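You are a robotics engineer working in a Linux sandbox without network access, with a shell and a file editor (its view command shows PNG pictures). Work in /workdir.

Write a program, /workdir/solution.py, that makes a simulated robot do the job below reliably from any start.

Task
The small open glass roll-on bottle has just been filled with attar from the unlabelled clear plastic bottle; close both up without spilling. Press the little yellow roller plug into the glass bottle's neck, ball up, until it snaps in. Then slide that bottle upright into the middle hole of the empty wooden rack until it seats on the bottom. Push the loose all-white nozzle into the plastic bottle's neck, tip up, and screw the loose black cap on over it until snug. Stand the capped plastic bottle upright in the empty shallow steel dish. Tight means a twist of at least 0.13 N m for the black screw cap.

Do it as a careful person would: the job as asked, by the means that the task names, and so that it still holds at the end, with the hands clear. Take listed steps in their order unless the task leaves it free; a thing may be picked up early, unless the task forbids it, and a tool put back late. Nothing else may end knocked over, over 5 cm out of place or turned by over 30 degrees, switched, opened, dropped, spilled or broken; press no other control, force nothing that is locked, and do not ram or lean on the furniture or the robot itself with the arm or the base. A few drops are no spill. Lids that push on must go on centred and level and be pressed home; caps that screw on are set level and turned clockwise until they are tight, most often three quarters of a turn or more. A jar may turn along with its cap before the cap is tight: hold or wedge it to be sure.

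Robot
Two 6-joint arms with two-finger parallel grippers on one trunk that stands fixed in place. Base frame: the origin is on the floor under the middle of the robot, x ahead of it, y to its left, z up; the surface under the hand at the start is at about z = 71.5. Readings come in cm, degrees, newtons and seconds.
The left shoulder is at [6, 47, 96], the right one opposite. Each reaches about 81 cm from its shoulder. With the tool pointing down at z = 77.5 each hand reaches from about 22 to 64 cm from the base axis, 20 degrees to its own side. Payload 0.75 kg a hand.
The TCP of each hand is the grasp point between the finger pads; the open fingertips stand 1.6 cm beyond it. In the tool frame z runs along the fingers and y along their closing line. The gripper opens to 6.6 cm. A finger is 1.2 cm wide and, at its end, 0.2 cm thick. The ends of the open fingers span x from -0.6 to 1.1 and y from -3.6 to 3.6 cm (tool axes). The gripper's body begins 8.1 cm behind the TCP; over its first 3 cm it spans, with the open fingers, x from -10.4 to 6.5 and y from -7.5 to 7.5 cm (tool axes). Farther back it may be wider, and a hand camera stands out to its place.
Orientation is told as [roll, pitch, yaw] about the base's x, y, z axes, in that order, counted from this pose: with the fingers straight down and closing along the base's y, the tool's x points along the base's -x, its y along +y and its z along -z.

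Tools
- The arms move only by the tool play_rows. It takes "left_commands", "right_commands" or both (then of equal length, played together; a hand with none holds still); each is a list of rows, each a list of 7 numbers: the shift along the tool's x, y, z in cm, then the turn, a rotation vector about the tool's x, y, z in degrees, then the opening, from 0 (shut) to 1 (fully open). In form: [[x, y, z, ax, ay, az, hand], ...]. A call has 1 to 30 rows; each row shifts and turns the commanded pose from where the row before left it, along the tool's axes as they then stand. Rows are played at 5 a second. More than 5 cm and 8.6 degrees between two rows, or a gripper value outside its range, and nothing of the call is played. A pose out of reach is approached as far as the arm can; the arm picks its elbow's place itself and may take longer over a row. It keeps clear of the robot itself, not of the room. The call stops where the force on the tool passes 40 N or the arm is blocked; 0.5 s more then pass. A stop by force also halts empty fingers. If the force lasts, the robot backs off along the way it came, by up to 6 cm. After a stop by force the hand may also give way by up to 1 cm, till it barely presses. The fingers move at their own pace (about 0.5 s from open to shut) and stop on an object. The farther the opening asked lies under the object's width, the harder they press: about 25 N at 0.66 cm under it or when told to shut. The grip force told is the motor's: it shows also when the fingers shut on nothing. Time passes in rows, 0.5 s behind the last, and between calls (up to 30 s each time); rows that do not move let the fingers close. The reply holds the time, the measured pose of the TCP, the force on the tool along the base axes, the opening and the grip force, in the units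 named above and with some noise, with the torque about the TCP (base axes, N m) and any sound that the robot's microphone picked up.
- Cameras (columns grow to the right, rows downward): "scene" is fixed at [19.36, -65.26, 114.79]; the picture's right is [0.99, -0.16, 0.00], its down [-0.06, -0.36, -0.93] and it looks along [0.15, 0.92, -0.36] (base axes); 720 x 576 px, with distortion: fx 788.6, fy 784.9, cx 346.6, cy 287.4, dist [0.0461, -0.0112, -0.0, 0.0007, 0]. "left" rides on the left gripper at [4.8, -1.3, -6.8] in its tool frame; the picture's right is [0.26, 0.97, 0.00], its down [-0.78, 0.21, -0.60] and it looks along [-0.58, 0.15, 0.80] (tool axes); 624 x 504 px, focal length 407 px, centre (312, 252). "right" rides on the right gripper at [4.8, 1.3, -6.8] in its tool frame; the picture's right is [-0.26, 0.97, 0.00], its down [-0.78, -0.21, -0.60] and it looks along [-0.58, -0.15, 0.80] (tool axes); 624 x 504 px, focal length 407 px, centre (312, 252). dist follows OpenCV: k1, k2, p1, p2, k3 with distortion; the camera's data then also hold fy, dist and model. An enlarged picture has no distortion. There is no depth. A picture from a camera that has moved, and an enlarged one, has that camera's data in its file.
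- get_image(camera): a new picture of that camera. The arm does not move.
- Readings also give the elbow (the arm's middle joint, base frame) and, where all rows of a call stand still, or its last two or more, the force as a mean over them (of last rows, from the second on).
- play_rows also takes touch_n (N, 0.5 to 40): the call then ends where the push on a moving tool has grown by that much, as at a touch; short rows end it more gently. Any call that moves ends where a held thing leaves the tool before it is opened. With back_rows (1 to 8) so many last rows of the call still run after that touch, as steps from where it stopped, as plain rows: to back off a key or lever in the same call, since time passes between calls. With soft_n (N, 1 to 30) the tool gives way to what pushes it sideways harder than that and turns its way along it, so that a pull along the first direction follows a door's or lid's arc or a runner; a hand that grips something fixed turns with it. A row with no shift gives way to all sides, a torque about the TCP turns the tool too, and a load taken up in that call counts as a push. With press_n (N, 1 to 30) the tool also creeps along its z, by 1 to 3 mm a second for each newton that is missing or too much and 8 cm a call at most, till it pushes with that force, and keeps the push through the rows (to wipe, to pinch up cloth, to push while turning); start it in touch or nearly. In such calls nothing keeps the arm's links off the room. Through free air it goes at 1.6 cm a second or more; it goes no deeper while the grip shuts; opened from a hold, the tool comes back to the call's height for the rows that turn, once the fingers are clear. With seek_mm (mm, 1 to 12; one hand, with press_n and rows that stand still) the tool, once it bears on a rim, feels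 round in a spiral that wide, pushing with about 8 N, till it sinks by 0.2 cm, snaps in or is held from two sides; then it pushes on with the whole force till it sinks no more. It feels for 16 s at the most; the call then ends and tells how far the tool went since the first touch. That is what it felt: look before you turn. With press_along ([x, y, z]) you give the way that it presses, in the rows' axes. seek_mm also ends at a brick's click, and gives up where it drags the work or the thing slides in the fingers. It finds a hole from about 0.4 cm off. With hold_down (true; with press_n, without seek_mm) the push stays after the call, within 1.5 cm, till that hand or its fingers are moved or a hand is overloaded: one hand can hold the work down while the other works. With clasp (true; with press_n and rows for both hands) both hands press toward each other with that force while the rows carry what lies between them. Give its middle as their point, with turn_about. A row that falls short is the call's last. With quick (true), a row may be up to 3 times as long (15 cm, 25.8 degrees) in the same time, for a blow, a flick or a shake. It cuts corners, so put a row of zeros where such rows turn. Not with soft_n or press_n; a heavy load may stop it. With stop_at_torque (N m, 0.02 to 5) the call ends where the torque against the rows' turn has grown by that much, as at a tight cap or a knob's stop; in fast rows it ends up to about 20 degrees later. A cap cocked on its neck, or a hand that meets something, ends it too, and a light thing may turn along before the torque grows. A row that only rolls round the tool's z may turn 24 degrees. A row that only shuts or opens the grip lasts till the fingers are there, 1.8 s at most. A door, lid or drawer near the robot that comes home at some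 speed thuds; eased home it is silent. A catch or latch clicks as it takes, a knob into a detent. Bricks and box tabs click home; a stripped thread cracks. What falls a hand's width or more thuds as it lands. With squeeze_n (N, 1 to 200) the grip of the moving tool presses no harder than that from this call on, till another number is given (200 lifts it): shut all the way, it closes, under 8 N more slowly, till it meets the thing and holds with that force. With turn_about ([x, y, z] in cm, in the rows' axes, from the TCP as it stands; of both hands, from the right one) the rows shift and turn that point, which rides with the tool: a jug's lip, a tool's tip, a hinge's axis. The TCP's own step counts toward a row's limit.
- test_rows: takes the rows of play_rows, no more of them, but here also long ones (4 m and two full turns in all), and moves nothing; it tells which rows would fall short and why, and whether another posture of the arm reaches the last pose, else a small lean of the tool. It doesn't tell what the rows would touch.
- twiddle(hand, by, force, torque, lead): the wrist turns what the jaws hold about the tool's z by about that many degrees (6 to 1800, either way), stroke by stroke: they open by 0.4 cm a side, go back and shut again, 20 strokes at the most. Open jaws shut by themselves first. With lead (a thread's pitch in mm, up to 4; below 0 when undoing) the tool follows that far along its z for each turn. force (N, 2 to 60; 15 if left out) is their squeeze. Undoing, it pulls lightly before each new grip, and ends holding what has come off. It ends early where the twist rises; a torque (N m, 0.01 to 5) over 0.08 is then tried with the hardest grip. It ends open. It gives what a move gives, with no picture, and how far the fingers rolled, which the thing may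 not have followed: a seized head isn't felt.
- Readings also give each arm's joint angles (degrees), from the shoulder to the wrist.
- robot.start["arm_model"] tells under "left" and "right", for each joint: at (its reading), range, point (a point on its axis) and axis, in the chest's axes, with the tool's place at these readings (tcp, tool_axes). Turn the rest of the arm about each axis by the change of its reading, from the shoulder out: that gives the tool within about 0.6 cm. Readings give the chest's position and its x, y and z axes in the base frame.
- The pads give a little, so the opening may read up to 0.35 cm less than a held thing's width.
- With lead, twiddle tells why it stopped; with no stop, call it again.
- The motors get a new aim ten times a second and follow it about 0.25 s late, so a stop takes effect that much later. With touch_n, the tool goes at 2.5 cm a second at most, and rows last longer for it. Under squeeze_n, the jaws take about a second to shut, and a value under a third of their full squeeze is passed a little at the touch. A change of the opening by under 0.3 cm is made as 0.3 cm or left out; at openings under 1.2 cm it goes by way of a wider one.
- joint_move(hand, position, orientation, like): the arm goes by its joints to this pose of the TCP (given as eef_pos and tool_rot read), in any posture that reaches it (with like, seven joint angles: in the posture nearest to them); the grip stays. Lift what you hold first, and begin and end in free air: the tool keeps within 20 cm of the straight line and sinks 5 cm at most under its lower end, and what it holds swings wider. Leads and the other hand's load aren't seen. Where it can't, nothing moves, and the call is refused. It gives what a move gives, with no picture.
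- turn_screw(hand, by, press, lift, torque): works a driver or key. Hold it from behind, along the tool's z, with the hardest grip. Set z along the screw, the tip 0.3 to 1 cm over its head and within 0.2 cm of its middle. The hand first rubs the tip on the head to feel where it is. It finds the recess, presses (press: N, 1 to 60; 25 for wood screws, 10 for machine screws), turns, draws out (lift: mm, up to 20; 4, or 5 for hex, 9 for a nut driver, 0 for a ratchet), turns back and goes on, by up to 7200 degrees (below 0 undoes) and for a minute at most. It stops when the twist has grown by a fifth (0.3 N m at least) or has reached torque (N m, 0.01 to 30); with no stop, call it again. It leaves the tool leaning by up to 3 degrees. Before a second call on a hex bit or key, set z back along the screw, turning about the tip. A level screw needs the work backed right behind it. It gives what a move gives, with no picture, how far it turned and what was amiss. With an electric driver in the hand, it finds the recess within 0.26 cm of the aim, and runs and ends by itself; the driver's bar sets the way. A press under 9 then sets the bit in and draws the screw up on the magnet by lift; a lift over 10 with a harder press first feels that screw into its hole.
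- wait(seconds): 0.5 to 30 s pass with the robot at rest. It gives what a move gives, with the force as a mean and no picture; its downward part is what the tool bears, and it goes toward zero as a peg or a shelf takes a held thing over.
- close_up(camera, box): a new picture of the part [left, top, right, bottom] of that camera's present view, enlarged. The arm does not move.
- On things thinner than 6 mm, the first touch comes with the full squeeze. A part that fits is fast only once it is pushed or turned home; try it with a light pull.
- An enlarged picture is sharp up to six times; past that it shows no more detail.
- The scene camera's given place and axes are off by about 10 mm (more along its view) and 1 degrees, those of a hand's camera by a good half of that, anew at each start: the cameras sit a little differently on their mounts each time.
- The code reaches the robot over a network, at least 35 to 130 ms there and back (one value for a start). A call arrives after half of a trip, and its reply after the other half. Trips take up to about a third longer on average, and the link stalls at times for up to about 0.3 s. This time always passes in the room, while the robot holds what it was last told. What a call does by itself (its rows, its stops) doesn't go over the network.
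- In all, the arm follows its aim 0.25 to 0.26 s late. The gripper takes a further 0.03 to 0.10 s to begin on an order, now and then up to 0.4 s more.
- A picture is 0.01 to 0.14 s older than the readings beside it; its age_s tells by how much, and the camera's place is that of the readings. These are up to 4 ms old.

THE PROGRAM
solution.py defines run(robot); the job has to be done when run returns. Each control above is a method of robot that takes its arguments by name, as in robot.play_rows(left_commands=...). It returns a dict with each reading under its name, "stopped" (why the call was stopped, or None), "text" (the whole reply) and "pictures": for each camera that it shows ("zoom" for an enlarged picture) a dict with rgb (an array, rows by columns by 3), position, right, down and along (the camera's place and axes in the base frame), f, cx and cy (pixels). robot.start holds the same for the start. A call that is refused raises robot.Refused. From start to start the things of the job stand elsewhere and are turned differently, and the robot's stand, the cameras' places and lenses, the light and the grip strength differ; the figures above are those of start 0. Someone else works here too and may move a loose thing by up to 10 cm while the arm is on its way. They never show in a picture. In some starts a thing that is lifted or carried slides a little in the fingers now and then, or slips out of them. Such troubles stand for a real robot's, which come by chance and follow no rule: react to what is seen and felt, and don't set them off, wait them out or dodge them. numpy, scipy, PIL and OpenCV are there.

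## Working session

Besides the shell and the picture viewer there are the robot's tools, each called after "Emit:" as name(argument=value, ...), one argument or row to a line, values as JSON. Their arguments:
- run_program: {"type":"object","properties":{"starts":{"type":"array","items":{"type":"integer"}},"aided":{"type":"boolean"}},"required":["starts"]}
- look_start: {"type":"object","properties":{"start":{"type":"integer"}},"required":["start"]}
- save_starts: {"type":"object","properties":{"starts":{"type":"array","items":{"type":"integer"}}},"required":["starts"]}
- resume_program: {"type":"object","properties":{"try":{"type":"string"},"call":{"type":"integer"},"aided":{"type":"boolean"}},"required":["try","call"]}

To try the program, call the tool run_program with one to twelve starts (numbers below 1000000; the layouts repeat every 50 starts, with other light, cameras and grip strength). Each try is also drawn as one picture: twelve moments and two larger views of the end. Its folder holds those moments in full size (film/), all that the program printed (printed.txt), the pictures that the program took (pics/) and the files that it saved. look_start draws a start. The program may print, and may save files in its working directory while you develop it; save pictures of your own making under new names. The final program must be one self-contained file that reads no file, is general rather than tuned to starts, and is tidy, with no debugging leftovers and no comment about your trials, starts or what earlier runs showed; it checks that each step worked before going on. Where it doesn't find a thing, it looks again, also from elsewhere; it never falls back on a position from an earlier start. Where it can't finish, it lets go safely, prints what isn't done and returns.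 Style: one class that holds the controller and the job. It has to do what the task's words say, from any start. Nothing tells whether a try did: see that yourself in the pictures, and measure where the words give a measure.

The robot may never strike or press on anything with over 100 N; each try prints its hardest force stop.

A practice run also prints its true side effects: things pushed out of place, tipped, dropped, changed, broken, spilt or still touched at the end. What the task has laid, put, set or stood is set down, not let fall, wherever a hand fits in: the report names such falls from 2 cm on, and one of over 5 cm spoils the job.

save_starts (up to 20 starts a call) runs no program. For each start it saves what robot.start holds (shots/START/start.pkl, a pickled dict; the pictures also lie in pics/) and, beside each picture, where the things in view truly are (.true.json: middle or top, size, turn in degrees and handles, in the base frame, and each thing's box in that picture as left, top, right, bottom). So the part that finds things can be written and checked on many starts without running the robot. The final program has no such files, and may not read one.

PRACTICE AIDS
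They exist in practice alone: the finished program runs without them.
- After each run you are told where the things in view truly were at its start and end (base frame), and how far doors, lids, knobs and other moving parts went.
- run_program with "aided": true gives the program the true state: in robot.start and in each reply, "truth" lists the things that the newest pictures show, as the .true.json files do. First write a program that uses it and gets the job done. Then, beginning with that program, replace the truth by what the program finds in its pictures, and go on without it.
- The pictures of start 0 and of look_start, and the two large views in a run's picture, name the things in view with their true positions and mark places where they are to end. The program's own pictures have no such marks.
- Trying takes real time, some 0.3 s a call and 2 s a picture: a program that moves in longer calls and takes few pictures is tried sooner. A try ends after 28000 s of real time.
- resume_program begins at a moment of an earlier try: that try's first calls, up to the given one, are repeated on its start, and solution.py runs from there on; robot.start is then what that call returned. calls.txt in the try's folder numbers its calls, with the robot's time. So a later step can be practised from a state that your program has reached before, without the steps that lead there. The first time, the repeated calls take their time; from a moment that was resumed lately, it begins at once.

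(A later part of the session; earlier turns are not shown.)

```bash
cd /workdir; cat src/p1_*.py src/p2_*.py
```

```text
"""Closes a roll-on bottle and a plastic bottle and puts both away. Lengths in cm, angles in radians."""
import itertools
from types import SimpleNamespace

import cv2
import numpy as np
from scipy.spatial.transform import Rotation

DEG = np.pi / 180
UP = np.array([0.0, 0.0, 1.0])
TABLE = 71.5
CRUISE = 13.0  # height over the table at which the hand and its load pass over everything
LOW = 1.2  # and at which a load is carried where the way is free

# ---------------------------------------------------------------- the arms

JOINTS = [0, 1, 3, 4, 5, 6]  # the joints of the readings that move
DOWN = np.diag([-1.0, 1.0, -1.0])  # the tool's axes at zero roll, pitch and yaw
TIP = np.array([0.34, 0.0, 1.68])  # between the fingertips, in the tool frame
SPINDLE = np.array([0.0, 0.0, 1.68])  # the same, on the wrist's axis
PADS = np.array([0.34, 0.0, 0.9])  # between the pads
WRIST = np.array([0.0, 0.0, -20.0])
REACH, STRETCH = 55.5, 58.0  # from shoulder to wrist: for fine work, and at the most
FULL_OPENING = 6.6
LAG = np.array([0.0, -1.3, -0.35, 0.0, 0.0, 0.0]) * DEG  # command minus reading, midway in the friction
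SLACK = np.array([0.1, 1.1, 0.3, 0.2, 0.2, 0.22]) * DEG  # how far a command must lead to beat the friction
JERK = np.array([0.06, 0.13, 0.2, 0.1, 0.12, 0.12]) * DEG  # scatter of a joint's small step
STIFFNESS = np.array([150.0, 160.0, 290.0, 45.0, 48.0, 80.0])  # N m / rad
# Likely size of an arm's errors: joint zeros, sag per N m, base shift and turn, camera shift and turn.
ERRORS = np.r_[[2 * DEG] * 6, np.array([0.01, 0.1, 0.1, 0.5, 0.5, 0.5]) * DEG, [0.5] * 3, [0.5 * DEG] * 3,
               [0.5] * 3, [0.5 * DEG] * 3]


def rotation(vector):
    return cv2.Rodrigues(np.asarray(vector, float))[0]


def rotation_vector(matrix):
    return Rotation.from_matrix(matrix).as_rotvec()


def orthonormal(columns):
    left, _, right = np.linalg.svd(np.array(columns, float).T)
    return left @ right


def wrap(angle):
    return (angle + np.pi) % (2 * np.pi) - np.pi


def heading(vector):
    return np.arctan2(vector[..., 1], vector[..., 0])


def over(place, height):
    """The point at this height over a place on the table."""
    return np.array([place[0], place[1], TABLE + height])


def apart(one, other):
    return np.hypot(one[0] - other[0], one[1] - other[1])


def attitude(yaw, lean=0.0):
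    """Tool axes for fingers that point down and lean forward, in the direction of the yaw."""
    return rotation(UP * yaw) @ rotation([0, -lean, 0]) @ DOWN


def side_grip(foot):
    """For the left hand round the plastic bottle: the place of its pads, its way back, and its axes."""
    return over(foot, 5.7), attitude(-95 * DEG)[:, 0], attitude(-95 * DEG, 78 * DEG)


def yaw_of(axes):
    return np.arctan2(-axes[0, 1], axes[1, 1])


def lean_of(axes):
    return np.arctan2(-axes[2, 0], -axes[2, 2])


def bearing(arm, point):
    return heading(np.asarray(point)[:2] - arm.shoulder[:2])


def make_arm(start, name):
    model, picture = start["arm_model"][name], start["pictures"][name]
    chest = np.array(start["chest position"])
    points, spindles = np.array(model["point"])[JOINTS] + chest, np.array(model["axis"])[JOINTS]
    tcp, axes = np.array(model["tcp"]) + chest, orthonormal(model["tool_axes"])
    zero = np.array(model["at"])[JOINTS] * DEG
    return SimpleNamespace(
        name=name, side=np.sign(points[1, 1]), shoulder=points[1], points=points, tcp=tcp, axes=axes, zero=zero,
        spindles=spindles / np.linalg.norm(spindles, axis=1)[:, None], limits=np.array(model["range"])[JOINTS] * DEG,
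        eye=axes.T @ (picture["position"] - tcp), sight=axes.T @ camera_axes(picture),
        lens=np.array([picture["f"], picture["cx"], picture["cy"]]), size=np.array(picture["rgb"].shape[1::-1]),
        errors=np.zeros(len(ERRORS)), joints=zero.copy(), command=zero.copy(), lag=LAG.copy(),
        opening=FULL_OPENING, load=None, hold=None, origin=None)


def camera_axes(picture):
    return orthonormal([picture["right"], picture["down"], picture["along"]])


def chain(arm, joints):
    """The TCP and the tool's axes as the motors tell them, with a point on each joint and its axis."""
    turn, shift, points, spindles = np.eye(3), np.zeros(3), np.empty((6, 3)), np.empty((6, 3))
    for i, angle in enumerate(joints - arm.zero):
        points[i], spindles[i] = turn @ arm.points[i] + shift, turn @ arm.spindles[i]
        turn = turn @ rotation(arm.spindles[i] * angle)
        shift = points[i] - turn @ arm.points[i]
    return turn @ arm.tcp + shift, turn @ arm.axes, points, spindles


def jacobian(arm, joints, tip):
    tcp, axes, points, spindles = chain(arm, joints)
    return np.vstack([np.cross(spindles, tcp + axes @ tip - points).T, spindles.T])


def weight_torques(arm, joints):
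    """Roughly what the arm's own weight asks of each joint, in N m."""
    tcp, axes, points, spindles = chain(arm, joints)
    masses = ((1, (points[1] + points[2]) / 2, 8.0), (3, (points[2] + points[4]) / 2, 8.0),
              (4, points[4] + axes[:, 2] * 7, 8.0), (5, tcp + axes @ [-6, 0, -10], 2.0))
    return sum(weight / 100 * (np.cross(centre - points, -UP) * spindles).sum(1) * (np.arange(6) <= joint)
               for joint, centre, weight in masses)


def flange(arm, joints, errors, torques=None):
    """Where the tool frame truly is, given the arm's errors."""
    torques = weight_torques(arm, joints) if torques is None else torques
    tcp, axes = chain(arm, joints + errors[:6] + errors[6:12] * torques)[:2]
    turn = rotation(errors[15:18])
    return turn @ (tcp - arm.shoulder) + arm.shoulder + errors[12:15], turn @ axes


def tool_pose(arm, joints, tip):
    """True place of a point that rides with the fingers, and the tool's true axes."""
    tcp, axes = flange(arm, joints, arm.errors)
    return tcp + axes @ tip, axes


def camera_pose(arm, joints, errors, torques=None):
    tcp, axes = flange(arm, joints, errors, torques)
    return tcp + axes @ (arm.eye + errors[18:21]), axes @ rotation(errors[21:24]) @ arm.sight


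def solve(arm, point, axes, joints, tip=None):
    """Joint readings that bring the tip truly to a pose (without a tip: that read as this TCP), and the miss."""
    scale = np.array([1, 1, 1, 20, 20, 20])
    for _ in range(40):
        now, turn = chain(arm, joints)[:2] if tip is None else tool_pose(arm, joints, tip)
        miss = np.r_[point - now, rotation_vector(axes @ turn.T)] * scale
        if np.abs(miss).max() < 1e-3:
            break
        slopes = jacobian(arm, joints, np.zeros(3) if tip is None else tip) * scale[:, None]
        step = np.linalg.solve(slopes.T @ slopes + 0.01 * np.eye(6), slopes.T @ miss)
        joints = joints + step * min(1.0, 0.3 / np.abs(step).max())
    return joints, np.linalg.norm(miss)


def posture(arm, point, axes, tip):
    """Joint readings for a pose, with the elbow up as at the start and the wrist bent as the fingers point."""
    joints, was, now = arm.zero.copy(), bearing(arm, arm.tcp), bearing(arm, point)
    joints[0] += (now - was) * np.sign(arm.spindles[0, 2])
    joints[5] += (wrap(yaw_of(axes) - now) - wrap(yaw_of(arm.axes) - was)) * np.sign(arm.spindles[5, 2])
    joints[4] *= 1 if axes[2, 2] < -0.5 else -0.7
    return solve(arm, point, axes, joints, tip)[0]


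def at_ease(arm, joints, margin):
    """Whether the joints are this far from their ends, and the wrist twice as far from straight."""
    return np.abs(joints[:, None] - arm.limits).min() > margin and abs(joints[4]) > 2 * margin and all(
        (arm.limits[:, 0] < joints) & (joints < arm.limits[:, 1]))


def line(arm, joints, point, axes, tip, pace, margin=4 * DEG):
    """Joint readings that take the tip straight to a pose, so many cm a step; None if the arm can't."""
    start, start_axes = tool_pose(arm, joints, tip)
    yaws = [bearing(arm, p) + wrap(yaw_of(a) - bearing(arm, p)) for p, a in ((start, start_axes), (point, axes))]
    first, last = (rotation(-UP * yaw) @ a for yaw, a in zip(yaws, (start_axes, axes)))
    lean = rotation_vector(last @ first.T)
    swing = np.hypot(np.linalg.norm(lean), yaws[1] - yaws[0])
    count, path = int(max(np.linalg.norm(point - start) / pace, swing / (7 * DEG))) + 1, [joints]
    for share in np.arange(1, count + 1) / count:
        turn = rotation(UP * np.interp(share, [0, 1], yaws)) @ rotation(lean * share) @ first
        joints, miss = solve(arm, start + (point - start) * share, turn, joints, tip)
        if miss > 0.5 or not at_ease(arm, joints, margin) and at_ease(arm, path[0], margin):
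            return None
        path.append(joints)



# ---------------------------------------------------------------- the things

# profile: (radius, height) from foot to top.
# blob, to search by: (channel, height, inner radius, outer radius, full contrast between the two).
# rings, to measure by: (radius, height, first and last degree from the side that faces the camera, channel).
# The channels are those in which the inside is the brighter.
# looks, to tell how a part lies: cylinders of (radius, bottom, top, colour).
# grip: the fingertips' height; width: what the jaws then read; seat: the foot's height when home on its bottle;
# rim: the height at which the next part meets it.
SHAPES = {
    "rack": dict(
        profile=[(3.2, 0), (3.2, 3.1)], spread=3.6 * np.arange(-2, 3), floor=0.8, hole=2.2),
    "dish": dict(
        profile=[(4.0, 0), (5.0, 1.7)], blob=("blue", 0.7, 3.4, 6.2, 1.0), floor=0.4,
        rings=[(4.95, 1.7, 0, 360, "pale")]),
    "plug": dict(
        profile=[(0.48, 0), (0.62, 0.8), (0.53, 1.2), (0.2, 1.6)], blob=("yellow", 1.0, 0.3, 1.6, 0.5),
        rings=[(0.62, 0.77, -96, 96, "yellow"), (0.43, 1.35, 130, 230, "green")],
        looks=[(0.48, 0, 0.72, "white"), (0.62, 0.72, 0.82, "yellow"), (0.52, 0.82, 1.3, "yellow"),
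               (0.33, 1.3, 1.55, "white")],
        grip=1.07, width=0.86, seat=5.83, rim=1.6),
    "nozzle": dict(
        profile=[(0.92, 0), (1.0, 1.27), (0.25, 2.15)], blob=("blue", 1.1, 0.6, 2.2, 0.9),
        rings=[(0.99, 1.27, 80, 280, "blue"), (0.92, 0.02, -50, 50, "pale")],
        looks=[(0.92, 0, 1.07, "white"), (1.0, 1.07, 1.27, "white"), (0.28, 1.27, 2.15, "white")],
        grip=1.55, width=0.52, seat=8.07, rim=1.27),
    "cap": dict(
        profile=[(1.29, 0), (1.29, 2.6)], blob=("black", 1.3, 0.6, 3.1, 0.6),
        rings=[(1.27, 2.57, 60, 300, "black"), (1.28, 0.02, -60, 60, "-blue")],
        looks=[(1.1, 0, 0, "hollow"), (1.29, 0, 2.6, "black")],
        grip=1.1, width=2.44, seat=7.95, rim=2.6),
    "plastic bottle": dict(
        profile=[(2.3, 0), (2.3, 7.0), (1.3, 9.15)], blob=("blue", 7.95, 1.08, 3.6, 0.5),
        rings=[(1.185, 7.95, -70, 70, "white"), (0.985, 7.9, 120, 240, "-white")],
        grip=8.1, width=2.1, rim=9.15),
    "glass bottle": dict(
        profile=[(0.9, 0), (0.9, 5.2), (0.67, 6.6)], blob=("pale", 5.8, 0.4, 1.7, 0.2),
        rings=[(0.665, 6.57, 100, 260, "blue"), (0.505, 6.6, 0, 360, "-blue")],
        grip=4.0, width=1.7, rim=6.6),
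}
CIRCLE = np.array([[np.cos(angle), np.sin(angle), 0] for angle in np.arange(16) * np.pi / 8])
# The corners of a finger in the tool frame, with y counted from its pad: four at the tip, four at the root.
FINGER = np.array([[0.835, 0.17, 1.69], [0.845, 0, 1.69], [-0.145, 0, 1.675], [-0.145, 0.17, 1.675],
                   [1.655, 1.965, -2.4], [1.655, 0.4, -2.4], [-1.625, 0.4, -2.4], [-1.625, 1.965, -2.4]])


def make_thing(name):
    return SimpleNamespace(**{"name": name, "foot": None, "axis": UP, "yaw": 0.0, "spread": [0.0], "looks": [],
                              **SHAPES[name]})


def height_of(thing):
    return thing.profile[-1][1]


def top_of(thing):
    """The height of a thing's top over the table."""
    return thing.foot[2] - TABLE + height_of(thing)


def opening_for(thing):
    return thing.width + 2.0


def mark_of(thing):
    """The point on a thing's axis that its rings lie round."""
    return UP * np.mean([ring[1] for ring in thing.rings])


def crown(bottle, part):
    """From now on a bottle is known by the part that sits on it."""
    bottle.profile = bottle.profile + [(radius, height + part.seat) for radius, height in part.profile]
    bottle.rings = [(radius, height + part.seat, *rest) for radius, height, *rest in part.rings]
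    bottle.blob = (part.blob[0], part.blob[1] + part.seat, *part.blob[2:])
    bottle.rim = part.seat + part.rim
    if part.width > bottle.width:
        bottle.grip, bottle.width = part.seat + part.grip, part.width


def upright(thing):
    return thing.axis[2] > 0.9


def lying(part, axis):
    """The rims of a part's cylinders when it rests with its axis so, and its middle, from the table under that."""
    across = rotation(UP * heading(axis)) @ rotation([0, np.arccos(np.clip(axis[2], -1, 1)), 0])
    rims = np.array([np.vstack([radius * CIRCLE + UP * (height - height_of(part) / 2) for height in ends])
                     for radius, *ends, _ in part.looks]) @ across.T
    middle = -UP * rims[..., 2].min()
    return rims + middle, middle


def lay(part, foot, axis):
    """Note how a part rests on the table. One that has fallen over is gripped round its middle."""
    part.foot, part.axis = foot, axis
    part.grip, part.width = SHAPES[part.name]["grip"], SHAPES[part.name]["width"]
    if not upright(part):
        part.grip, part.width = max(lying(part, axis)[1][2] - 0.25, 0.45), 2 * max(part.profile)[0] - 0.2


def pillars(thing):
    """A thing as upright cylinders: x, y and z of the top, and the radius."""
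    return np.array([np.r_[thing.foot + rotation(UP * thing.yaw) @ [along, 0, height], radius]
                     for along in thing.spread for radius, height in thing.profile])


def holes(rack):
    return np.array([rack.foot + rotation(UP * rack.yaw) @ [along, 0, height_of(rack)] for along in rack.spread])


# ---------------------------------------------------------------- pictures

CELL = 0.2
PLAN = np.stack(np.meshgrid(np.arange(14, 72, CELL), np.arange(-44, 44, CELL)), -1)  # the table that is searched


def make_view(arm, picture, opening):
    few = picture["rgb"][::6, ::6].reshape(-1, 3).astype(np.float32)
    wood = few[(few[:, 0] > 1.25 * few[:, 2]) & (few[:, 0] > 1.15 * few[:, 1]) & (few[:, 2] > 0.35 * few[:, 0] + 8)]
    return refresh(SimpleNamespace(
        arm=arm, joints=arm.joints.copy(), torques=weight_torques(arm, arm.joints), opening=opening, sightings=[],
        rgb=picture["rgb"], wood=np.median(wood if len(wood) > 200 else few, axis=0), focal=picture["f"],
        centre=np.array([picture["cx"], picture["cy"]]) - 0.5))


def refresh(view):
    """Place a view by what is now known of its arm's errors, and mask the fingers."""
    view.eye, view.axes = camera_pose(view.arm, view.joints, view.arm.errors, view.torques)
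    view.clear = np.ones(view.rgb.shape[:2], np.float32)
    for side in (-1, 1):
        corners = finger_corners(view, side, view.arm.errors)
        corners[4:] += 0.7 * (corners[4:] - corners[:4])
        hide(view.clear, pixels(view, corners), 0.008 * view.focal)
    return view


def finger_corners(view, side, errors):
    tcp, axes = flange(view.arm, view.joints, errors, view.torques)
    return tcp + ((FINGER + [0, view.opening / 2, 0]) * [1, side, 1]) @ axes.T


def hide(mask, corners, margin):
    hull = cv2.convexHull(np.clip(corners, -3e4, 3e4).astype(np.int32))
    cv2.fillPoly(mask, [hull], 0)
    cv2.polylines(mask, [hull], True, 0, max(1, int(2 * margin)))


def cover(view, things):
    """A copy of a view's mask that leaves out these things too."""
    mask = view.clear.copy()
    for thing in things:
        hide(mask, pixels(view, np.vstack([pillar[:3] + pillar[3] * CIRCLE for pillar in pillars(thing)])), 3)
    return mask


def pixels(view, points):
    rays = (points - view.eye) @ view.axes
    return view.centre + view.focal * rays[..., :2] / np.maximum(rays[..., 2:], 0.5)


def trace_back(view, pixel, z):
    ray = view.axes @ np.r_[(pixel - view.centre) / view.focal, 1]
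    return view.eye + ray * (z - view.eye[2]) / ray[2]


def sample(image, places):
    return cv2.remap(image, places.astype(np.float32), None, cv2.INTER_LINEAR)


def channel(view, name, blur, window=np.s_[:, :]):
    """One feature of a picture's colours, with the table's colour as the unit. A leading minus turns it round."""
    if name.startswith("-"):
        return -channel(view, name[1:], blur, window)
    rgb = cv2.GaussianBlur(view.rgb[window].astype(np.float32), (0, 0), blur)
    red, green, blue = np.moveaxis(rgb / view.wood, -1, 0)
    return {"blue": lambda: blue, "green": lambda: green, "black": lambda: blue - 2 * red,
            "yellow": lambda: 2 * green - red - blue, "pale": lambda: 3 * (blue - red) / (red + blue + 0.2),
            "white": lambda: np.maximum(rgb.min(2) - 150, 0) / 50}[name]()


# ---------------------------------------------------------------- outlines
# An outline is a list of strokes: (points along a line, channel), brighter on the left as the camera sees it.


def ring_outline(view, rings, foot):
    strokes = []
    for radius, height, first, last, name in rings:
        angles = heading(view.eye - foot) + np.arange(first, last + 1, 6) * DEG
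        strokes.append((foot + np.c_[radius * np.cos(angles), radius * np.sin(angles), height + 0 * angles], name))
    return strokes


def hole_outline(rack, middle, yaw):
    corners = rack.hole / 2 * np.array([[1, 1, 0], [-1, 1, 0], [-1, -1, 0], [1, -1, 0]]) @ rotation(UP * yaw).T
    return [(middle + np.linspace(one, other, 13)[1:-1], "-green")
            for one, other in zip(corners, np.roll(corners, -1, axis=0))]


def finger_outline(view, side):
    corners = finger_corners(view, side, view.arm.errors)
    corners[4:] = corners[:4] + 0.4 * (corners[4:] - corners[:4])
    edge = corners[[4, 0, 1, 2, 6][::side]]
    return [(np.linspace(one, other, 4 + int(10 * np.linalg.norm(other - one))), "-green")
            for one, other in zip(edge, edge[1:])]


def match(view, outline, reach):
    """Shift an outline by up to so many cm till it lies on the picture's edges.
    Returns the shift in pixels, how well it fits (0 to 1) and the share of it that is in sight."""
    scale = view.focal / np.linalg.norm(outline[0][0][0] - view.eye)
    lines = [pixels(view, points) for points, _ in outline]
    spots = np.vstack([(line[1:] + line[:-1]) / 2 for line in lines])
    lefts = np.vstack([np.diff(line, axis=0)[:, ::-1] * [1, -1] for line in lines])
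    lefts /= np.linalg.norm(lefts, axis=1)[:, None] + 1e-9
    names = np.concatenate([[name] * (len(points) - 1) for points, name in outline])
    shift, reach, coarse = np.zeros(2), reach * scale, np.clip(0.03 * scale, 1.0, 3.5)
    corner = np.maximum(spots.min(0) - reach - 20, 0).astype(int)
    end = np.minimum(spots.max(0) + reach + 20, view.arm.size).astype(int)
    if np.any(end - corner < 20):
        return shift, 0.0, 0.0
    window, best = np.s_[corner[1]:end[1], corner[0]:end[0]], 0.0
    for blur, step in ((coarse, max(coarse, reach / 80)), (1.0, 0.3 * coarse), (1.0, 0.08 * coarse)):
        steps = step * np.arange(-int(reach / step), int(reach / step) + 1)
        shifts = shift + np.stack(np.meshgrid(steps, steps), -1).reshape(-1, 1, 2)
        seen, fits = sample(view.clear, spots + shift[None, None])[0] > 0.99, np.zeros(len(shifts))
        for name in set(names[seen]):
            image, part = channel(view, name, blur, window), seen & (names == name)
            places, across = spots[part] + shifts - corner, lefts[part] * blur
            rise = sample(image, places + across) - sample(image, places - across)
            fits += (rise / (np.abs(rise) + 0.15)).sum(1) / seen.sum()
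        shift, reach, best = shifts[fits.argmax(), 0] if seen.any() else shift, 1.3 * step, max(best, fits.max())
    return shift, best, seen.mean()


def fit_rings(view, thing, foot, reach):
    """Where a thing's foot lies at this height, how well it fits there and the share of it in sight."""
    mark = mark_of(thing)
    for span in (reach, 0.1):
        shift, fit, share = match(view, ring_outline(view, thing.rings, foot), span)
        foot = trace_back(view, pixels(view, foot + mark) + shift, foot[2] + mark[2]) - mark
    return foot, fit, share


# ---------------------------------------------------------------- searching


def plan_view(view, image, height):
    """A picture as if seen straight from above, true for what lies at this height."""
    return sample(image, pixels(view, np.dstack([PLAN, np.full(PLAN.shape[:2], TABLE + height)])))


def ring_kernel(radius):
    size = int(radius / CELL + 0.5)
    kernel = np.zeros((2 * size + 1,) * 2, np.uint8)
    kernel[tuple(np.rint(size + radius / CELL * CIRCLE[:, :2].T).astype(int))] = 1
    return kernel


def blob_map(view, clear, name, height, inner, outer):
    """How much brighter than its surroundings each place is, and where that can be told."""
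    near = np.linalg.norm(PLAN - view.eye[:2], axis=-1) < 1.5 * (view.eye[2] - TABLE)
    seen = (near & (plan_view(view, clear, height) > 0.99)).astype(np.float32)
    plan = plan_view(view, channel(view, name, 1.5), height)
    core = cv2.filter2D(plan, -1, ring_kernel(inner) / ring_kernel(inner).sum())
    soft = cv2.blur(plan * seen, (5, 5)) / (cv2.blur(seen, (5, 5)) + 1e-3)
    around = cv2.dilate(soft * seen - 9 * (1 - seen), ring_kernel(outer))
    seen = cv2.erode(seen, ring_kernel(0.8 * inner + 0.4))
    return seen * (core - around), seen


def peaks(scores, count, spacing):
    scores, found = scores.copy(), []
    for _ in range(count):
        best = np.unravel_index(scores.argmax(), scores.shape)
        found.append((PLAN[best], scores[best]))
        scores[np.linalg.norm(PLAN - PLAN[best], axis=-1) < spacing] = -9
    return found


def find_holes(view, rack):
    """The rack's holes from right to left, as a row of evenly spaced dark blobs; None unless all of them show."""
    scores = blob_map(view, view.clear, "-green", height_of(rack), 0.4, 1.8)[0]
    spots = np.array(sorted((place for place, score in peaks(scores, 12, 2.0) if score > 0.45), key=lambda p: p[1]))
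    for one, other in itertools.combinations(spots, 2):
        gaps = np.linalg.norm(np.linspace(one, other, len(rack.spread))[:, None] - spots, axis=-1)
        if abs(apart(one, other) / np.ptp(rack.spread) - 1) < 0.2 and gaps.min(1).max() < 0.8:
            return np.array([over(spot, height_of(rack)) for spot in spots[gaps.argmin(1)]])
    return None


def find_thing(views, thing, others):
    """Where a thing stands out in most views and shows its outline, the others aside; None if nowhere."""
    votes, count = [], 2
    for view in views:
        scores, seen = blob_map(view, cover(view, others), *thing.blob[:4])
        votes.append(np.clip(scores / thing.blob[4], 0, 1))
        count = count + seen
    best, most = None, 0.04
    for place, score in peaks(cv2.blur((np.sum(votes, axis=0) - np.max(votes, axis=0)) / count, (3, 3)), 3, 3.0):
        found = [fit_rings(view, thing, over(place, 0), 0.8) for view in views]
        found = sorted(([*foot, fit] for foot, fit, share in found if share > 0.6), key=lambda row: -row[3])
        if len(found) > 1:
            *foot, fit = np.median(found[:len(found) // 2 + 1], axis=0)
            if score * fit > most:
                best, most = np.array(foot), score * fit
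    return best


def colours(view):
    """For each colour of the small parts, a picture that is 1 where it shows and -1 where it doesn't."""
    white, yellow, black, hollow = (np.clip((channel(view, name, 0.7) - level) / span, -1, 1) for name, level, span in (
        ("pale", 0.25, 0.2), ("yellow", 0.3, 0.2), ("black", -0.5, 0.2), ("-green", -0.15, 0.05)))
    return dict(white=white, yellow=yellow, black=black, hollow=black + np.maximum(2 * hollow, -0.5))


def fit_pose(views, thing, others):
    """The place under a part's middle and the axis with which its looks explain the views best."""
    cell, size, reach = 0.07, 48, 22
    steps = cell * np.arange(-size - reach, size + reach + 1)
    grid, plans = thing.foot + np.stack(np.meshgrid(steps, steps, 0), -1)[:, :, 0], []
    for view in views:
        places = pixels(view, grid)
        seen = sample(cover(view, others), places)
        if sample(view.clear, places).mean() > 0.8 and apart(view.eye, thing.foot) < view.eye[2] - TABLE:
            plans.append((view.eye - thing.foot, {name: sample(image, places) * seen
                                                  for name, image in colours(view).items()}))
    best = 0.0, thing.foot, UP
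    for tilt in np.array([0, 80, 90, 100, 115, 130, 145, 180]) * DEG:
        for turn in np.arange(0, 360, 10 if np.sin(tilt) > 0.1 else 360) * DEG:
            axis, scores = rotation(UP * turn) @ [np.sin(tilt), 0, np.cos(tilt)], np.zeros((2 * reach + 1,) * 2)
            rims = lying(thing, axis)[0]
            for eye, plan in plans:
                shadows = eye[:2] + (rims[..., :2] - eye[:2]) * eye[2] / (eye[2] - rims[..., 2:])
                stencil = np.full((2 * size + 1,) * 2, -1, np.float32)
                for i in np.argsort(rims.mean(1) @ eye):
                    corners = cv2.convexHull(np.rint(16 * (shadows[i] / cell + size)).astype(np.int32))
                    cv2.fillConvexPoly(stencil, corners, int(i), shift=4)
                for name in {look[3] for look in thing.looks}:
                    mask = np.isin(stencil, [i for i, look in enumerate(thing.looks) if look[3] == name])
                    scores += cv2.matchTemplate(plan[name], mask.astype(np.float32), cv2.TM_CCORR)
            if scores.max() > best[0]:
                best = scores.max(), grid[size:, size:][np.unravel_index(scores.argmax(), scores.shape)], axis
    return best[1:]


# ---------------------------------------------------------------- calibration


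def sight(view, name, offset, point, outline, reach, least=0.9):
    """Note where in a view a point of a thing lies, if its outline is there."""
    shift, fit, share = match(view, outline, reach)
    if fit > 0.35 and share > least:
        view.sightings.append((name, np.array(offset, float), pixels(view, point) + shift))


def sight_holes(view, rack, middles, reach):
    for along, middle in zip(rack.spread, middles):
        outline = hole_outline(rack, middle, heading(middles[-1] - middles[0]))
        sight(view, rack.name, [along, 0, height_of(rack)], middle, outline, reach, 0.65)


def sight_fingers(views, reach):
    """The fingers stand still in an arm's views, so a blend of the views shows them on a plain ground."""
    blend = SimpleNamespace(**vars(views[0]))
    blend.rgb, blend.clear = np.percentile([view.rgb for view in views], 70, axis=0), np.ones_like(blend.clear)
    for side in (-1, 1):
        tip = finger_corners(blend, side, blend.arm.errors)[1]
        sight(blend, "finger", [0, side, 0], tip, finger_outline(blend, side), reach)


def calibrate(arms, views, things):
    """Fit the arms' errors and the things' places to all sightings. Returns the miss that few exceed, in pixels."""
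    count = len(arms) * len(ERRORS)
    first = np.concatenate([arm.errors / ERRORS for arm in arms] + [np.r_[t.foot[:2], t.yaw] for t in things])

    def misses(values):
        for arm, errors in zip(arms, values[:count].reshape(len(arms), -1)):
            arm.errors = errors * ERRORS
        for thing, place in zip(things, values[count:].reshape(-1, 3)):
            thing.foot, thing.yaw = over(place, 0), place[2]
        frames = {thing.name: (thing.foot, rotation(UP * thing.yaw)) for thing in things}
        found = [values[:count], 0.1 * (values - first)[count:]]
        for view in filter(lambda view: view.sightings, views):
            view.eye, view.axes = camera_pose(view.arm, view.joints, view.arm.errors, view.torques)
            points = [finger_corners(view, offset[1], view.arm.errors)[1] if name == "finger"
                      else frames[name][0] + frames[name][1] @ offset for name, offset, _ in view.sightings]
            found.append((pixels(view, np.array(points)) - [pixel for _, _, pixel in view.sightings]).ravel() / 0.5)
        return np.concatenate(found)

    values = first
    for _ in range(12):
        now = misses(values)
        slopes = np.array([misses(values + nudge) - now for nudge in 1e-5 * np.eye(len(values))]).T / 1e-5
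        weights = 1 / (1 + (now / max(2.0, 4 * np.median(np.abs(now[len(values):])))) ** 2)
        weights[:len(values)] = 1
        step = np.linalg.solve(slopes.T * weights @ slopes, -slopes.T * weights @ now)
        values = values + step
        if np.abs(step).max() < 0.02:
            break
    left = misses(values)[len(values):]
    for view in views:
        refresh(view)
    return 0.5 * np.percentile(np.abs(left), 90)
```

```bash
cd /workdir; cat src/p3_*.py src/p4_*.py
```

```text
# ---------------------------------------------------------------- the controller

# Views of a survey: the place looked at (from the rack), yaw and lean in degrees, the camera's height.
OUTLOOKS = {
    "right": [((-7, -12), 90, 0, 26), ((-10, -18), 0, 0, 28), ((-10, -20), -45, 0, 24), ((-7, -8), 50, 20, 26),
              ((-12, -12), 150, 0, 26), ((-18, -28), 40, -10, 30), ((-20, -12), 80, 0, 30), ((-20, -24), 120, 10, 26),
              ((-26, -26), 10, 0, 28), ((-27, -14), 35, 0, 28), ((0, 0), 40, 25, 28), ((-2, 0), 90, 10, 32)],
    "left": [((-5, -3), -45, -5, 34), ((-4, 2), -90, 0, 24), ((-7, 0), 0, 0, 28), ((-8, 2), 50, 0, 24),
             ((-6, 0), -45, 20, 26), ((-10, 0), -150, 0, 26), ((-20, -14), -70, 0, 32), ((-20, 0), -20, -10, 30),
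             ((-20, -4), -120, 10, 26), ((-26, -10), -20, 0, 28), ((-27, 2), -35, 0, 28)],
}
# The hand as balls (x, y, z, radius) in the tool frame: a finger with y counted from its pad, and the rest,
# which takes in the camera's line of sight.
FINGER_BALLS = np.array([[0.3, 0.1, 1.2, 0.6], [0.15, 0.5, 0, 1.0], [0, 1.1, -1.5, 1.4], [0, 1.2, -3.0, 1.8],
                         [0, 1.0, -4.8, 2.5]])
BODY_BALLS = np.array([[x, y, -8.7, 2.1] for x in (-1.4, 1.4) for y in (-6.2, -3.1, 0, 3.1, 6.2)] + [
    [4.9, 1.3, -7.2, 2.4], [4.9, -1.3, -7.2, 2.4], [-4.5, 0, -11, 2.8], [-8.3, 0, -11, 2.8], [2.6, 0, -2.5, 0.8],
    [1.4, 0, 0, 0.5]])
SHELF = (17.8, 89.0)  # the arms keep off the robot's own shelf up to this x and z
BACK = (34.5, 6.5)  # and off what stands at the back: from this far behind the table's edge on, up to this height
LEANS = np.array([-40, 45]) * DEG  # how far the hand can lean back and forward with its fingertips on the table
TWIST = np.array([7, 14, 21, 14, 7, 0, -7, -14, -21, -14, -7, 0]) * DEG
CAUGHT = 0.3  # a part that has sunk so far into a mouth can't slide off it
TIGHT = 0.35  # N m as the wrist reads it: the 0.13 that is asked, the joint's friction and a margin


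class Trouble(Exception):
    """A step that can't be finished."""


class AttarJob:
    """Controller of both arms, and the job done with them."""

    def __init__(self, robot):
        self.robot, self.reply = robot, robot.start
        self.left, self.right = make_arm(robot.start, "left"), make_arm(robot.start, "right")
        self.arms = (self.right, self.left)
        self.things = [make_thing(name) for name in SHAPES]
        self.rack, self.dish, self.plug, self.nozzle, self.cap, self.plastic, self.glass = self.things
        self.loose = list(self.things)  # what is still to be looked for on the table
        self.edge = None  # the x of the table's front edge
        self.shifts = itertools.cycle([(0, 0), (-2, -3), (1, 3), (-2, 3), (1, -3)])  # of one survey after another
        self.snaps = 0  # how many the microphone has heard

    # ------------------------------------------------------------ moving

    def read(self, reply):
        self.reply, self.snaps = reply, self.snaps + ("snap" in reply["text"])
        for arm in self.arms:
            axes = Rotation.from_euler("xyz", reply[arm.name + "_tool_rot"], degrees=True).as_matrix() @ DOWN
            guess = np.array(reply[arm.name + "_joint angles"])[JOINTS] * DEG
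            arm.joints = solve(arm, np.array(reply[arm.name + "_eef_pos"]), axes, guess)[0]
            if arm.load is not None:
                arm.load.foot = self.pose(arm, arm.hold)[0]

    def rest(self, seconds=0.5):
        self.read(self.robot.wait(seconds=seconds))

    def other(self, arm):
        return self.left if arm is self.right else self.right

    def width(self, arm):
        return self.reply[arm.name + "_grip_width"]

    def twist(self, arm):
        """The torque with which the wrist turns clockwise."""
        return -chain(arm, arm.joints)[1][:, 2] @ self.reply[arm.name + "_moment"]

    def pose(self, arm, tip=TIP):
        return tool_pose(arm, arm.joints, tip)

    def play(self, arm, commands, **options):
        """Send joint commands as rows. Returns whether all of them were played."""
        rows, (point, axes) = [], chain(arm, arm.command)[:2]
        for command in commands:
            goal, goal_axes = chain(arm, command)[:2]
            turn = rotation_vector(axes.T @ goal_axes)
            count = int(max(np.linalg.norm(goal - point) / 4.5, np.linalg.norm(turn) / (8.3 * DEG))) + 1
            for _ in range(count):
                rows.append(np.r_[axes.T @ (goal - point) / count, turn / count / DEG, arm.opening / FULL_OPENING])
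                axes = axes @ rotation(turn / count)
            point = goal
        for first in range(0, len(rows), 30):
            part = np.array(rows[first:first + 30]).tolist()
            self.read(self.robot.play_rows(**{arm.name + "_commands": part}, **options))
            if self.reply["stopped"] or "out of reach" in self.reply["text"]:
                arm.command, arm.lag = arm.joints.copy(), LAG.copy()
                return False
        arm.command = commands[-1].copy()
        return True

    def anchor(self, arm, joints=None):
        """Command joints outright, in free air; by default the present ones, as rows only add up, and drift."""
        command = (arm.joints if joints is None else joints) + LAG
        point, axes = chain(arm, command)[:2]
        angles = Rotation.from_matrix(axes @ DOWN.T).as_euler("xyz", degrees=True)
        try:
            self.read(self.robot.joint_move(hand=arm.name, position=point.tolist(), orientation=angles.tolist(),
                                            like=np.insert(command / DEG, 2, 0).tolist()))
        except self.robot.Refused:
            return False
        arm.command, arm.lag = arm.joints.copy() if self.reply["stopped"] else command, LAG.copy()
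        return not self.reply["stopped"]

    def move(self, arm, point, axes=None, tip=TIP, pace=3.5):
        """Take the tip along a straight line, so many cm a row, leading each joint by its friction."""
        path = line(arm, arm.joints, point, self.pose(arm)[1] if axes is None else axes, tip, pace)
        if path is None:
            raise Trouble(f"the {arm.name} hand can't reach {np.round(point).tolist()}")
        leads = arm.lag + SLACK * np.clip(np.diff(path, axis=0) / 1e-3, -1, 1)
        commands = list(path[1:] + leads)
        if self.play(arm, commands + commands[-1:] * (len(commands) > 2)):
            arm.lag += 0.6 * (arm.command - arm.joints - leads[-1])
        elif self.reply["stopped"] or np.linalg.norm(self.pose(arm, tip)[0] - point) > 3:
            self.check_hold(arm)
            raise Trouble(f"the {arm.name} hand was stopped on its way")

    def nudge(self, arm, step):
        """Turn some joints a little, and keep the others stuck where they are."""
        moving = np.abs(step) > 1e-6
        still = np.clip(arm.command - arm.joints - arm.lag, -0.6 * SLACK, 0.6 * SLACK)
        lead = arm.lag + np.where(moving, np.sign(step) * SLACK, still)
        if self.play(arm, [arm.joints + step + lead]):
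            arm.lag += np.where(moving, 0.6 * (arm.command - arm.joints - lead), 0)

    def settle(self, arm, point, axes, tip=TIP, across=0.05, height=0.1, tries=14, relax=False):
        """Creep up to a pose with as few joints as possible. Relaxed, no joint is left at the edge of its friction,
        where it would creep on."""
        scale, relaxed = 1 / np.array([across, across, height] + [1.5 * DEG] * 3), False
        for left in range(tries, -1, -1):
            now, turn = self.pose(arm, tip)
            miss = np.r_[point - now, rotation_vector(axes @ turn.T)] * scale
            there = np.hypot(*miss[:2]) < 1 and abs(miss[2]) < 1 and np.linalg.norm(miss[3:]) < 1
            if there and (relaxed or not relax) or not (left or relax):
                return
            if self.reply[arm.name + "_wrist_force"][2] > 20:
                raise Trouble(f"the {arm.name} hand bears on something")
            relaxed = there or not left
            if relaxed:
                self.play(arm, [arm.joints + arm.lag])
                continue
            slopes, choices = jacobian(arm, arm.joints, tip) * scale[:, None], []
            for chosen in itertools.product((0, 1), repeat=6):
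                step = np.linalg.lstsq(slopes * chosen, miss, rcond=None)[0] * chosen
                cost = np.sum((slopes @ step - miss) ** 2) + 0.25 * np.sum((slopes * chosen * JERK) ** 2)
                choices.append((cost if any(chosen) else np.inf, step))
            self.nudge(arm, min(choices, key=lambda choice: choice[0])[1])

    def ease(self, arm):
        """Stay in place and stop pressing."""
        self.play(arm, [arm.joints + arm.lag] * 2)

    def grip(self, arm, opening, squeeze=200):
        arm.opening = opening
        self.play(arm, [arm.command], squeeze_n=squeeze)
        return self.width(arm)

    def aim(self, arm, place, tip, sink, force=0.0, turn=0.0):
        """The joint command that brings the tip to a place near by, with the wrist turned, and bears down there:
        toward a point so many cm lower, and with about this force more. The stiff base and elbow stay as they are."""
        joints = arm.joints + np.eye(6)[5] * turn * np.sign(arm.spindles[5, 2])
        slopes, free = jacobian(arm, joints, tip), [1, 3, 4]
        joints[free] += np.linalg.solve(slopes[:3, free], place - tool_pose(arm, joints, tip)[0])
        joints[1] -= sink / slopes[2, 1]
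        lead = np.clip(slopes[2] / -10, -1, 1) * np.where(np.arange(6) == 1, 1, min(force / 6, 1))
        return joints + arm.lag + SLACK * lead - slopes[2] * force / 100 / STIFFNESS

    def roll(self, arm, angle, command=None, step=8 * DEG, **options):
        """Turn the wrist alone, counter-clockwise as seen from above."""
        command = arm.command if command is None else command
        turns = np.linspace(0, angle, int(abs(angle) / step) + 2) * np.sign(arm.spindles[5, 2])
        return self.play(arm, [command + np.eye(6)[5] * turn for turn in turns], **options)

    def rise(self, arm, height, tip=TIP):
        """See to it that the tip is at least this high over the table."""
        for _ in range(3):
            start = self.pose(arm, tip)[0]
            if start[2] < TABLE + height - 0.4:
                self.move(arm, over(start, height), tip=tip, pace=1.5)

    def travel(self, arm, point, axes, tip=TIP, height=CRUISE):
        """Rise to cruising height, cross over and come down to a pose."""
        pace = 3.5 if arm.load is None else 1.5
        self.rise(arm, height, tip)
        self.move(arm, np.r_[point[:2], max(point[2], TABLE + height)], axes, tip, pace)
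        if arm.load is None:
            self.anchor(arm)
        if point[2] < TABLE + height:
            self.move(arm, point, axes, tip, min(pace, 2))

    def park(self, arm):
        point = over([28, 42 * arm.side], 24)
        if apart(self.pose(arm)[0], point) > 3:
            self.travel(arm, point, attitude(0))

    # ------------------------------------------------------------ looking

    def snapshot(self, arm, point=None, span=None):
        """A picture from the hand at rest; given a point, an enlarged one of so many cm round it."""
        self.rest()
        if point is None:
            picture = self.robot.get_image(camera=arm.name)["pictures"][arm.name]
        else:
            eye, axes = camera_pose(arm, arm.joints, arm.errors)
            ray = (point - eye) @ axes
            half = np.clip(span / 2 * arm.lens[0] / np.linalg.norm(ray) / arm.size[1], 1 / 12, 1 / 2) * arm.size
            middle = np.clip(arm.lens[1:] + arm.lens[0] * ray[:2] / ray[2], half, arm.size - half)
            box = np.rint(np.r_[middle - half, middle + half]).astype(int).tolist()
            picture = self.robot.close_up(camera=arm.name, box=box)["pictures"]["zoom"]
        arm.joints = solve(arm, chain(arm, arm.joints)[0], camera_axes(picture) @ arm.sight.T, arm.joints)[0]
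        return make_view(arm, picture, self.width(arm))

    def overlook(self, arm, place, yaw, lean, height):
        """A picture of a place on the table, with the camera at this height over it. Angles in degrees."""
        axes = attitude(yaw * DEG, lean * DEG)
        ray = axes @ arm.sight @ [0, -0.22, 1]
        eye = over(place, 0) + ray * height / ray[2]
        wrist = eye + axes @ (WRIST - arm.eye) - arm.shoulder
        eye[:2] -= wrist[:2] * max(0.0, 1 - np.sqrt(STRETCH ** 2 - wrist[2] ** 2) / np.hypot(*wrist[:2]))
        self.travel(arm, np.maximum(eye + axes @ (TIP - arm.eye), [SHELF[0] + 0.5, -np.inf, 0]), axes)
        return self.snapshot(arm)

    def find_rack(self, arm):
        """Look from one side after another till the rack's holes show."""
        for place, yaw in (((46, 4), 45), ((46, 8), 90), ((50, 8), 0), ((42, 14), 70), ((42, -10), 20)):
            view = self.overlook(arm, place, yaw, 0, 33)
            middles = find_holes(view, self.rack)
            if middles is not None:
                self.rack.foot, self.rack.yaw = over(middles[2], 0), heading(middles[-1] - middles[0])
                return view
        raise Trouble("the rack isn't to be seen")

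    def survey(self):
        """Look over the table with both hands, each time from other places, and find what is on it.
        Before anything is taken, calibrate too."""
        views, untouched, shift = [], all(arm.origin is None for arm in self.arms), next(self.shifts)
        for arm, other in (self.arms, self.arms[::-1]):
            self.park(other)
            self.grip(arm, FULL_OPENING)
            if not views and self.rack in self.loose:
                views.append(self.find_rack(arm))
            views += [self.overlook(arm, self.rack.foot[:2] + offset + shift, *pose)
                      for offset, *pose in OUTLOOKS[arm.name]]
        if untouched:
            self.learn_errors(views)
            self.edge = self.rack.foot[0] - 30
        elif self.rack in self.loose:
            self.place_rack(views)
        self.take_stock(views, [thing for thing in self.loose if thing is not self.rack])
        for thing in self.loose:
            if thing.foot is None:
                raise Trouble(f"the {thing.name} isn't to be seen")
        for part in self.loose:
            if part.looks and not untouched:
                self.tell_pose(views, part)

    def take_stock(self, views, things):
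        """Find one thing after another, leaving out those found. A bottle may stand in the rack or the dish."""
        known = [self.rack]
        for thing in things:
            stands = [self.rack, self.dish] if thing in (self.glass, self.plastic) else []
            thing.foot = find_thing(views, thing, [other for other in known if other not in stands])
            known += [thing] * (thing.foot is not None)
        return known

    def tell_pose(self, views, part):
        others = [thing for thing in self.things if thing is not part and apart(thing.foot, part.foot) > 4]
        lay(part, *fit_pose(views, part, others))

    def learn_errors(self, views):
        """Calibrate on the rack's holes and the fingers, then on the opaque things as well."""
        own_views = [[view for view in views if view.arm is arm] for arm in self.arms]
        for view in views:
            view.arm.errors = np.zeros(len(ERRORS))
            middles = find_holes(refresh(view), self.rack)
            if middles is not None:
                sight_holes(view, self.rack, middles, 0.5)
        for own in own_views:
            sight_fingers(own, 1.3)
        calibrate(self.arms, views, [self.rack])
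        marks = self.take_stock(views, [self.dish, self.plug, self.nozzle, self.cap])
        for reach in (1.2, 0.4):
            for view in views:
                view.sightings.clear()
                sight_holes(view, self.rack, holes(self.rack), reach)
                for thing in marks[1:]:
                    outline = ring_outline(view, thing.rings, thing.foot)
                    sight(view, thing.name, mark_of(thing), thing.foot + mark_of(thing), outline, reach)
            for own in own_views:
                sight_fingers(own, 0.3)
            miss = calibrate(self.arms, views, marks)
        if miss > 1.0 or min(sum(len(view.sightings) for view in own) for own in own_views) < 30:
            raise Trouble("the pictures don't agree on where the arms are")

    def spot(self, arm, thing, reach, levels=()):
        """Correct a thing's place by up to so many cm, and choose among levels at which it may stand, from an
        enlarged picture. Returns whether it shows there."""
        view = self.snapshot(arm, thing.foot + mark_of(thing), 2 * (thing.rings[0][0] + reach) + 1.5)
        view.clear = cover(view, [other for other in self.things if top_of(other) > top_of(thing) + 1
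                                  and apart(view.eye, other.foot) < apart(view.eye, thing.foot) + 2.5])
        feet = [over(thing.foot, level) for level in levels] or [thing.foot]
        foot, fit, share = max((fit_rings(view, thing, foot, reach) for foot in feet), key=lambda found: found[1])
        if fit < 0.3 or share < 0.2:
            return False
        thing.foot = foot
        return True

    def measure(self, arm, thing, reach, levels=()):
        if not self.spot(arm, thing, reach, levels):
            raise Trouble(f"the {thing.name} isn't where it was")

    def inspect(self, arm, thing):
        """Look from above whether a thing still stands where it stood."""
        self.park(self.other(arm))
        self.grip(arm, FULL_OPENING)
        view = self.overlook(arm, thing.foot, bearing(arm, thing.foot) / DEG, 0, 26)
        if thing is self.rack:
            self.place_rack([view], 0.2)
        else:
            self.measure(arm, thing, 1.2)

    def place_rack(self, views, tolerance=0.0):
        """Correct the rack's place by those of its holes that show in these views."""
        feet = []
        for view in views:
            sight_holes(view, self.rack, holes(self.rack), 0.7)
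            feet += [trace_back(view, pixel, TABLE + offset[2]) - rotation(UP * self.rack.yaw) @ offset
                     for _, offset, pixel in view.sightings]
        if len(feet) < 2:
            raise Trouble("the rack isn't where it was")
        if apart(np.median(feet, axis=0), self.rack.foot) > tolerance:
            self.rack.foot = np.median(feet, axis=0)
```

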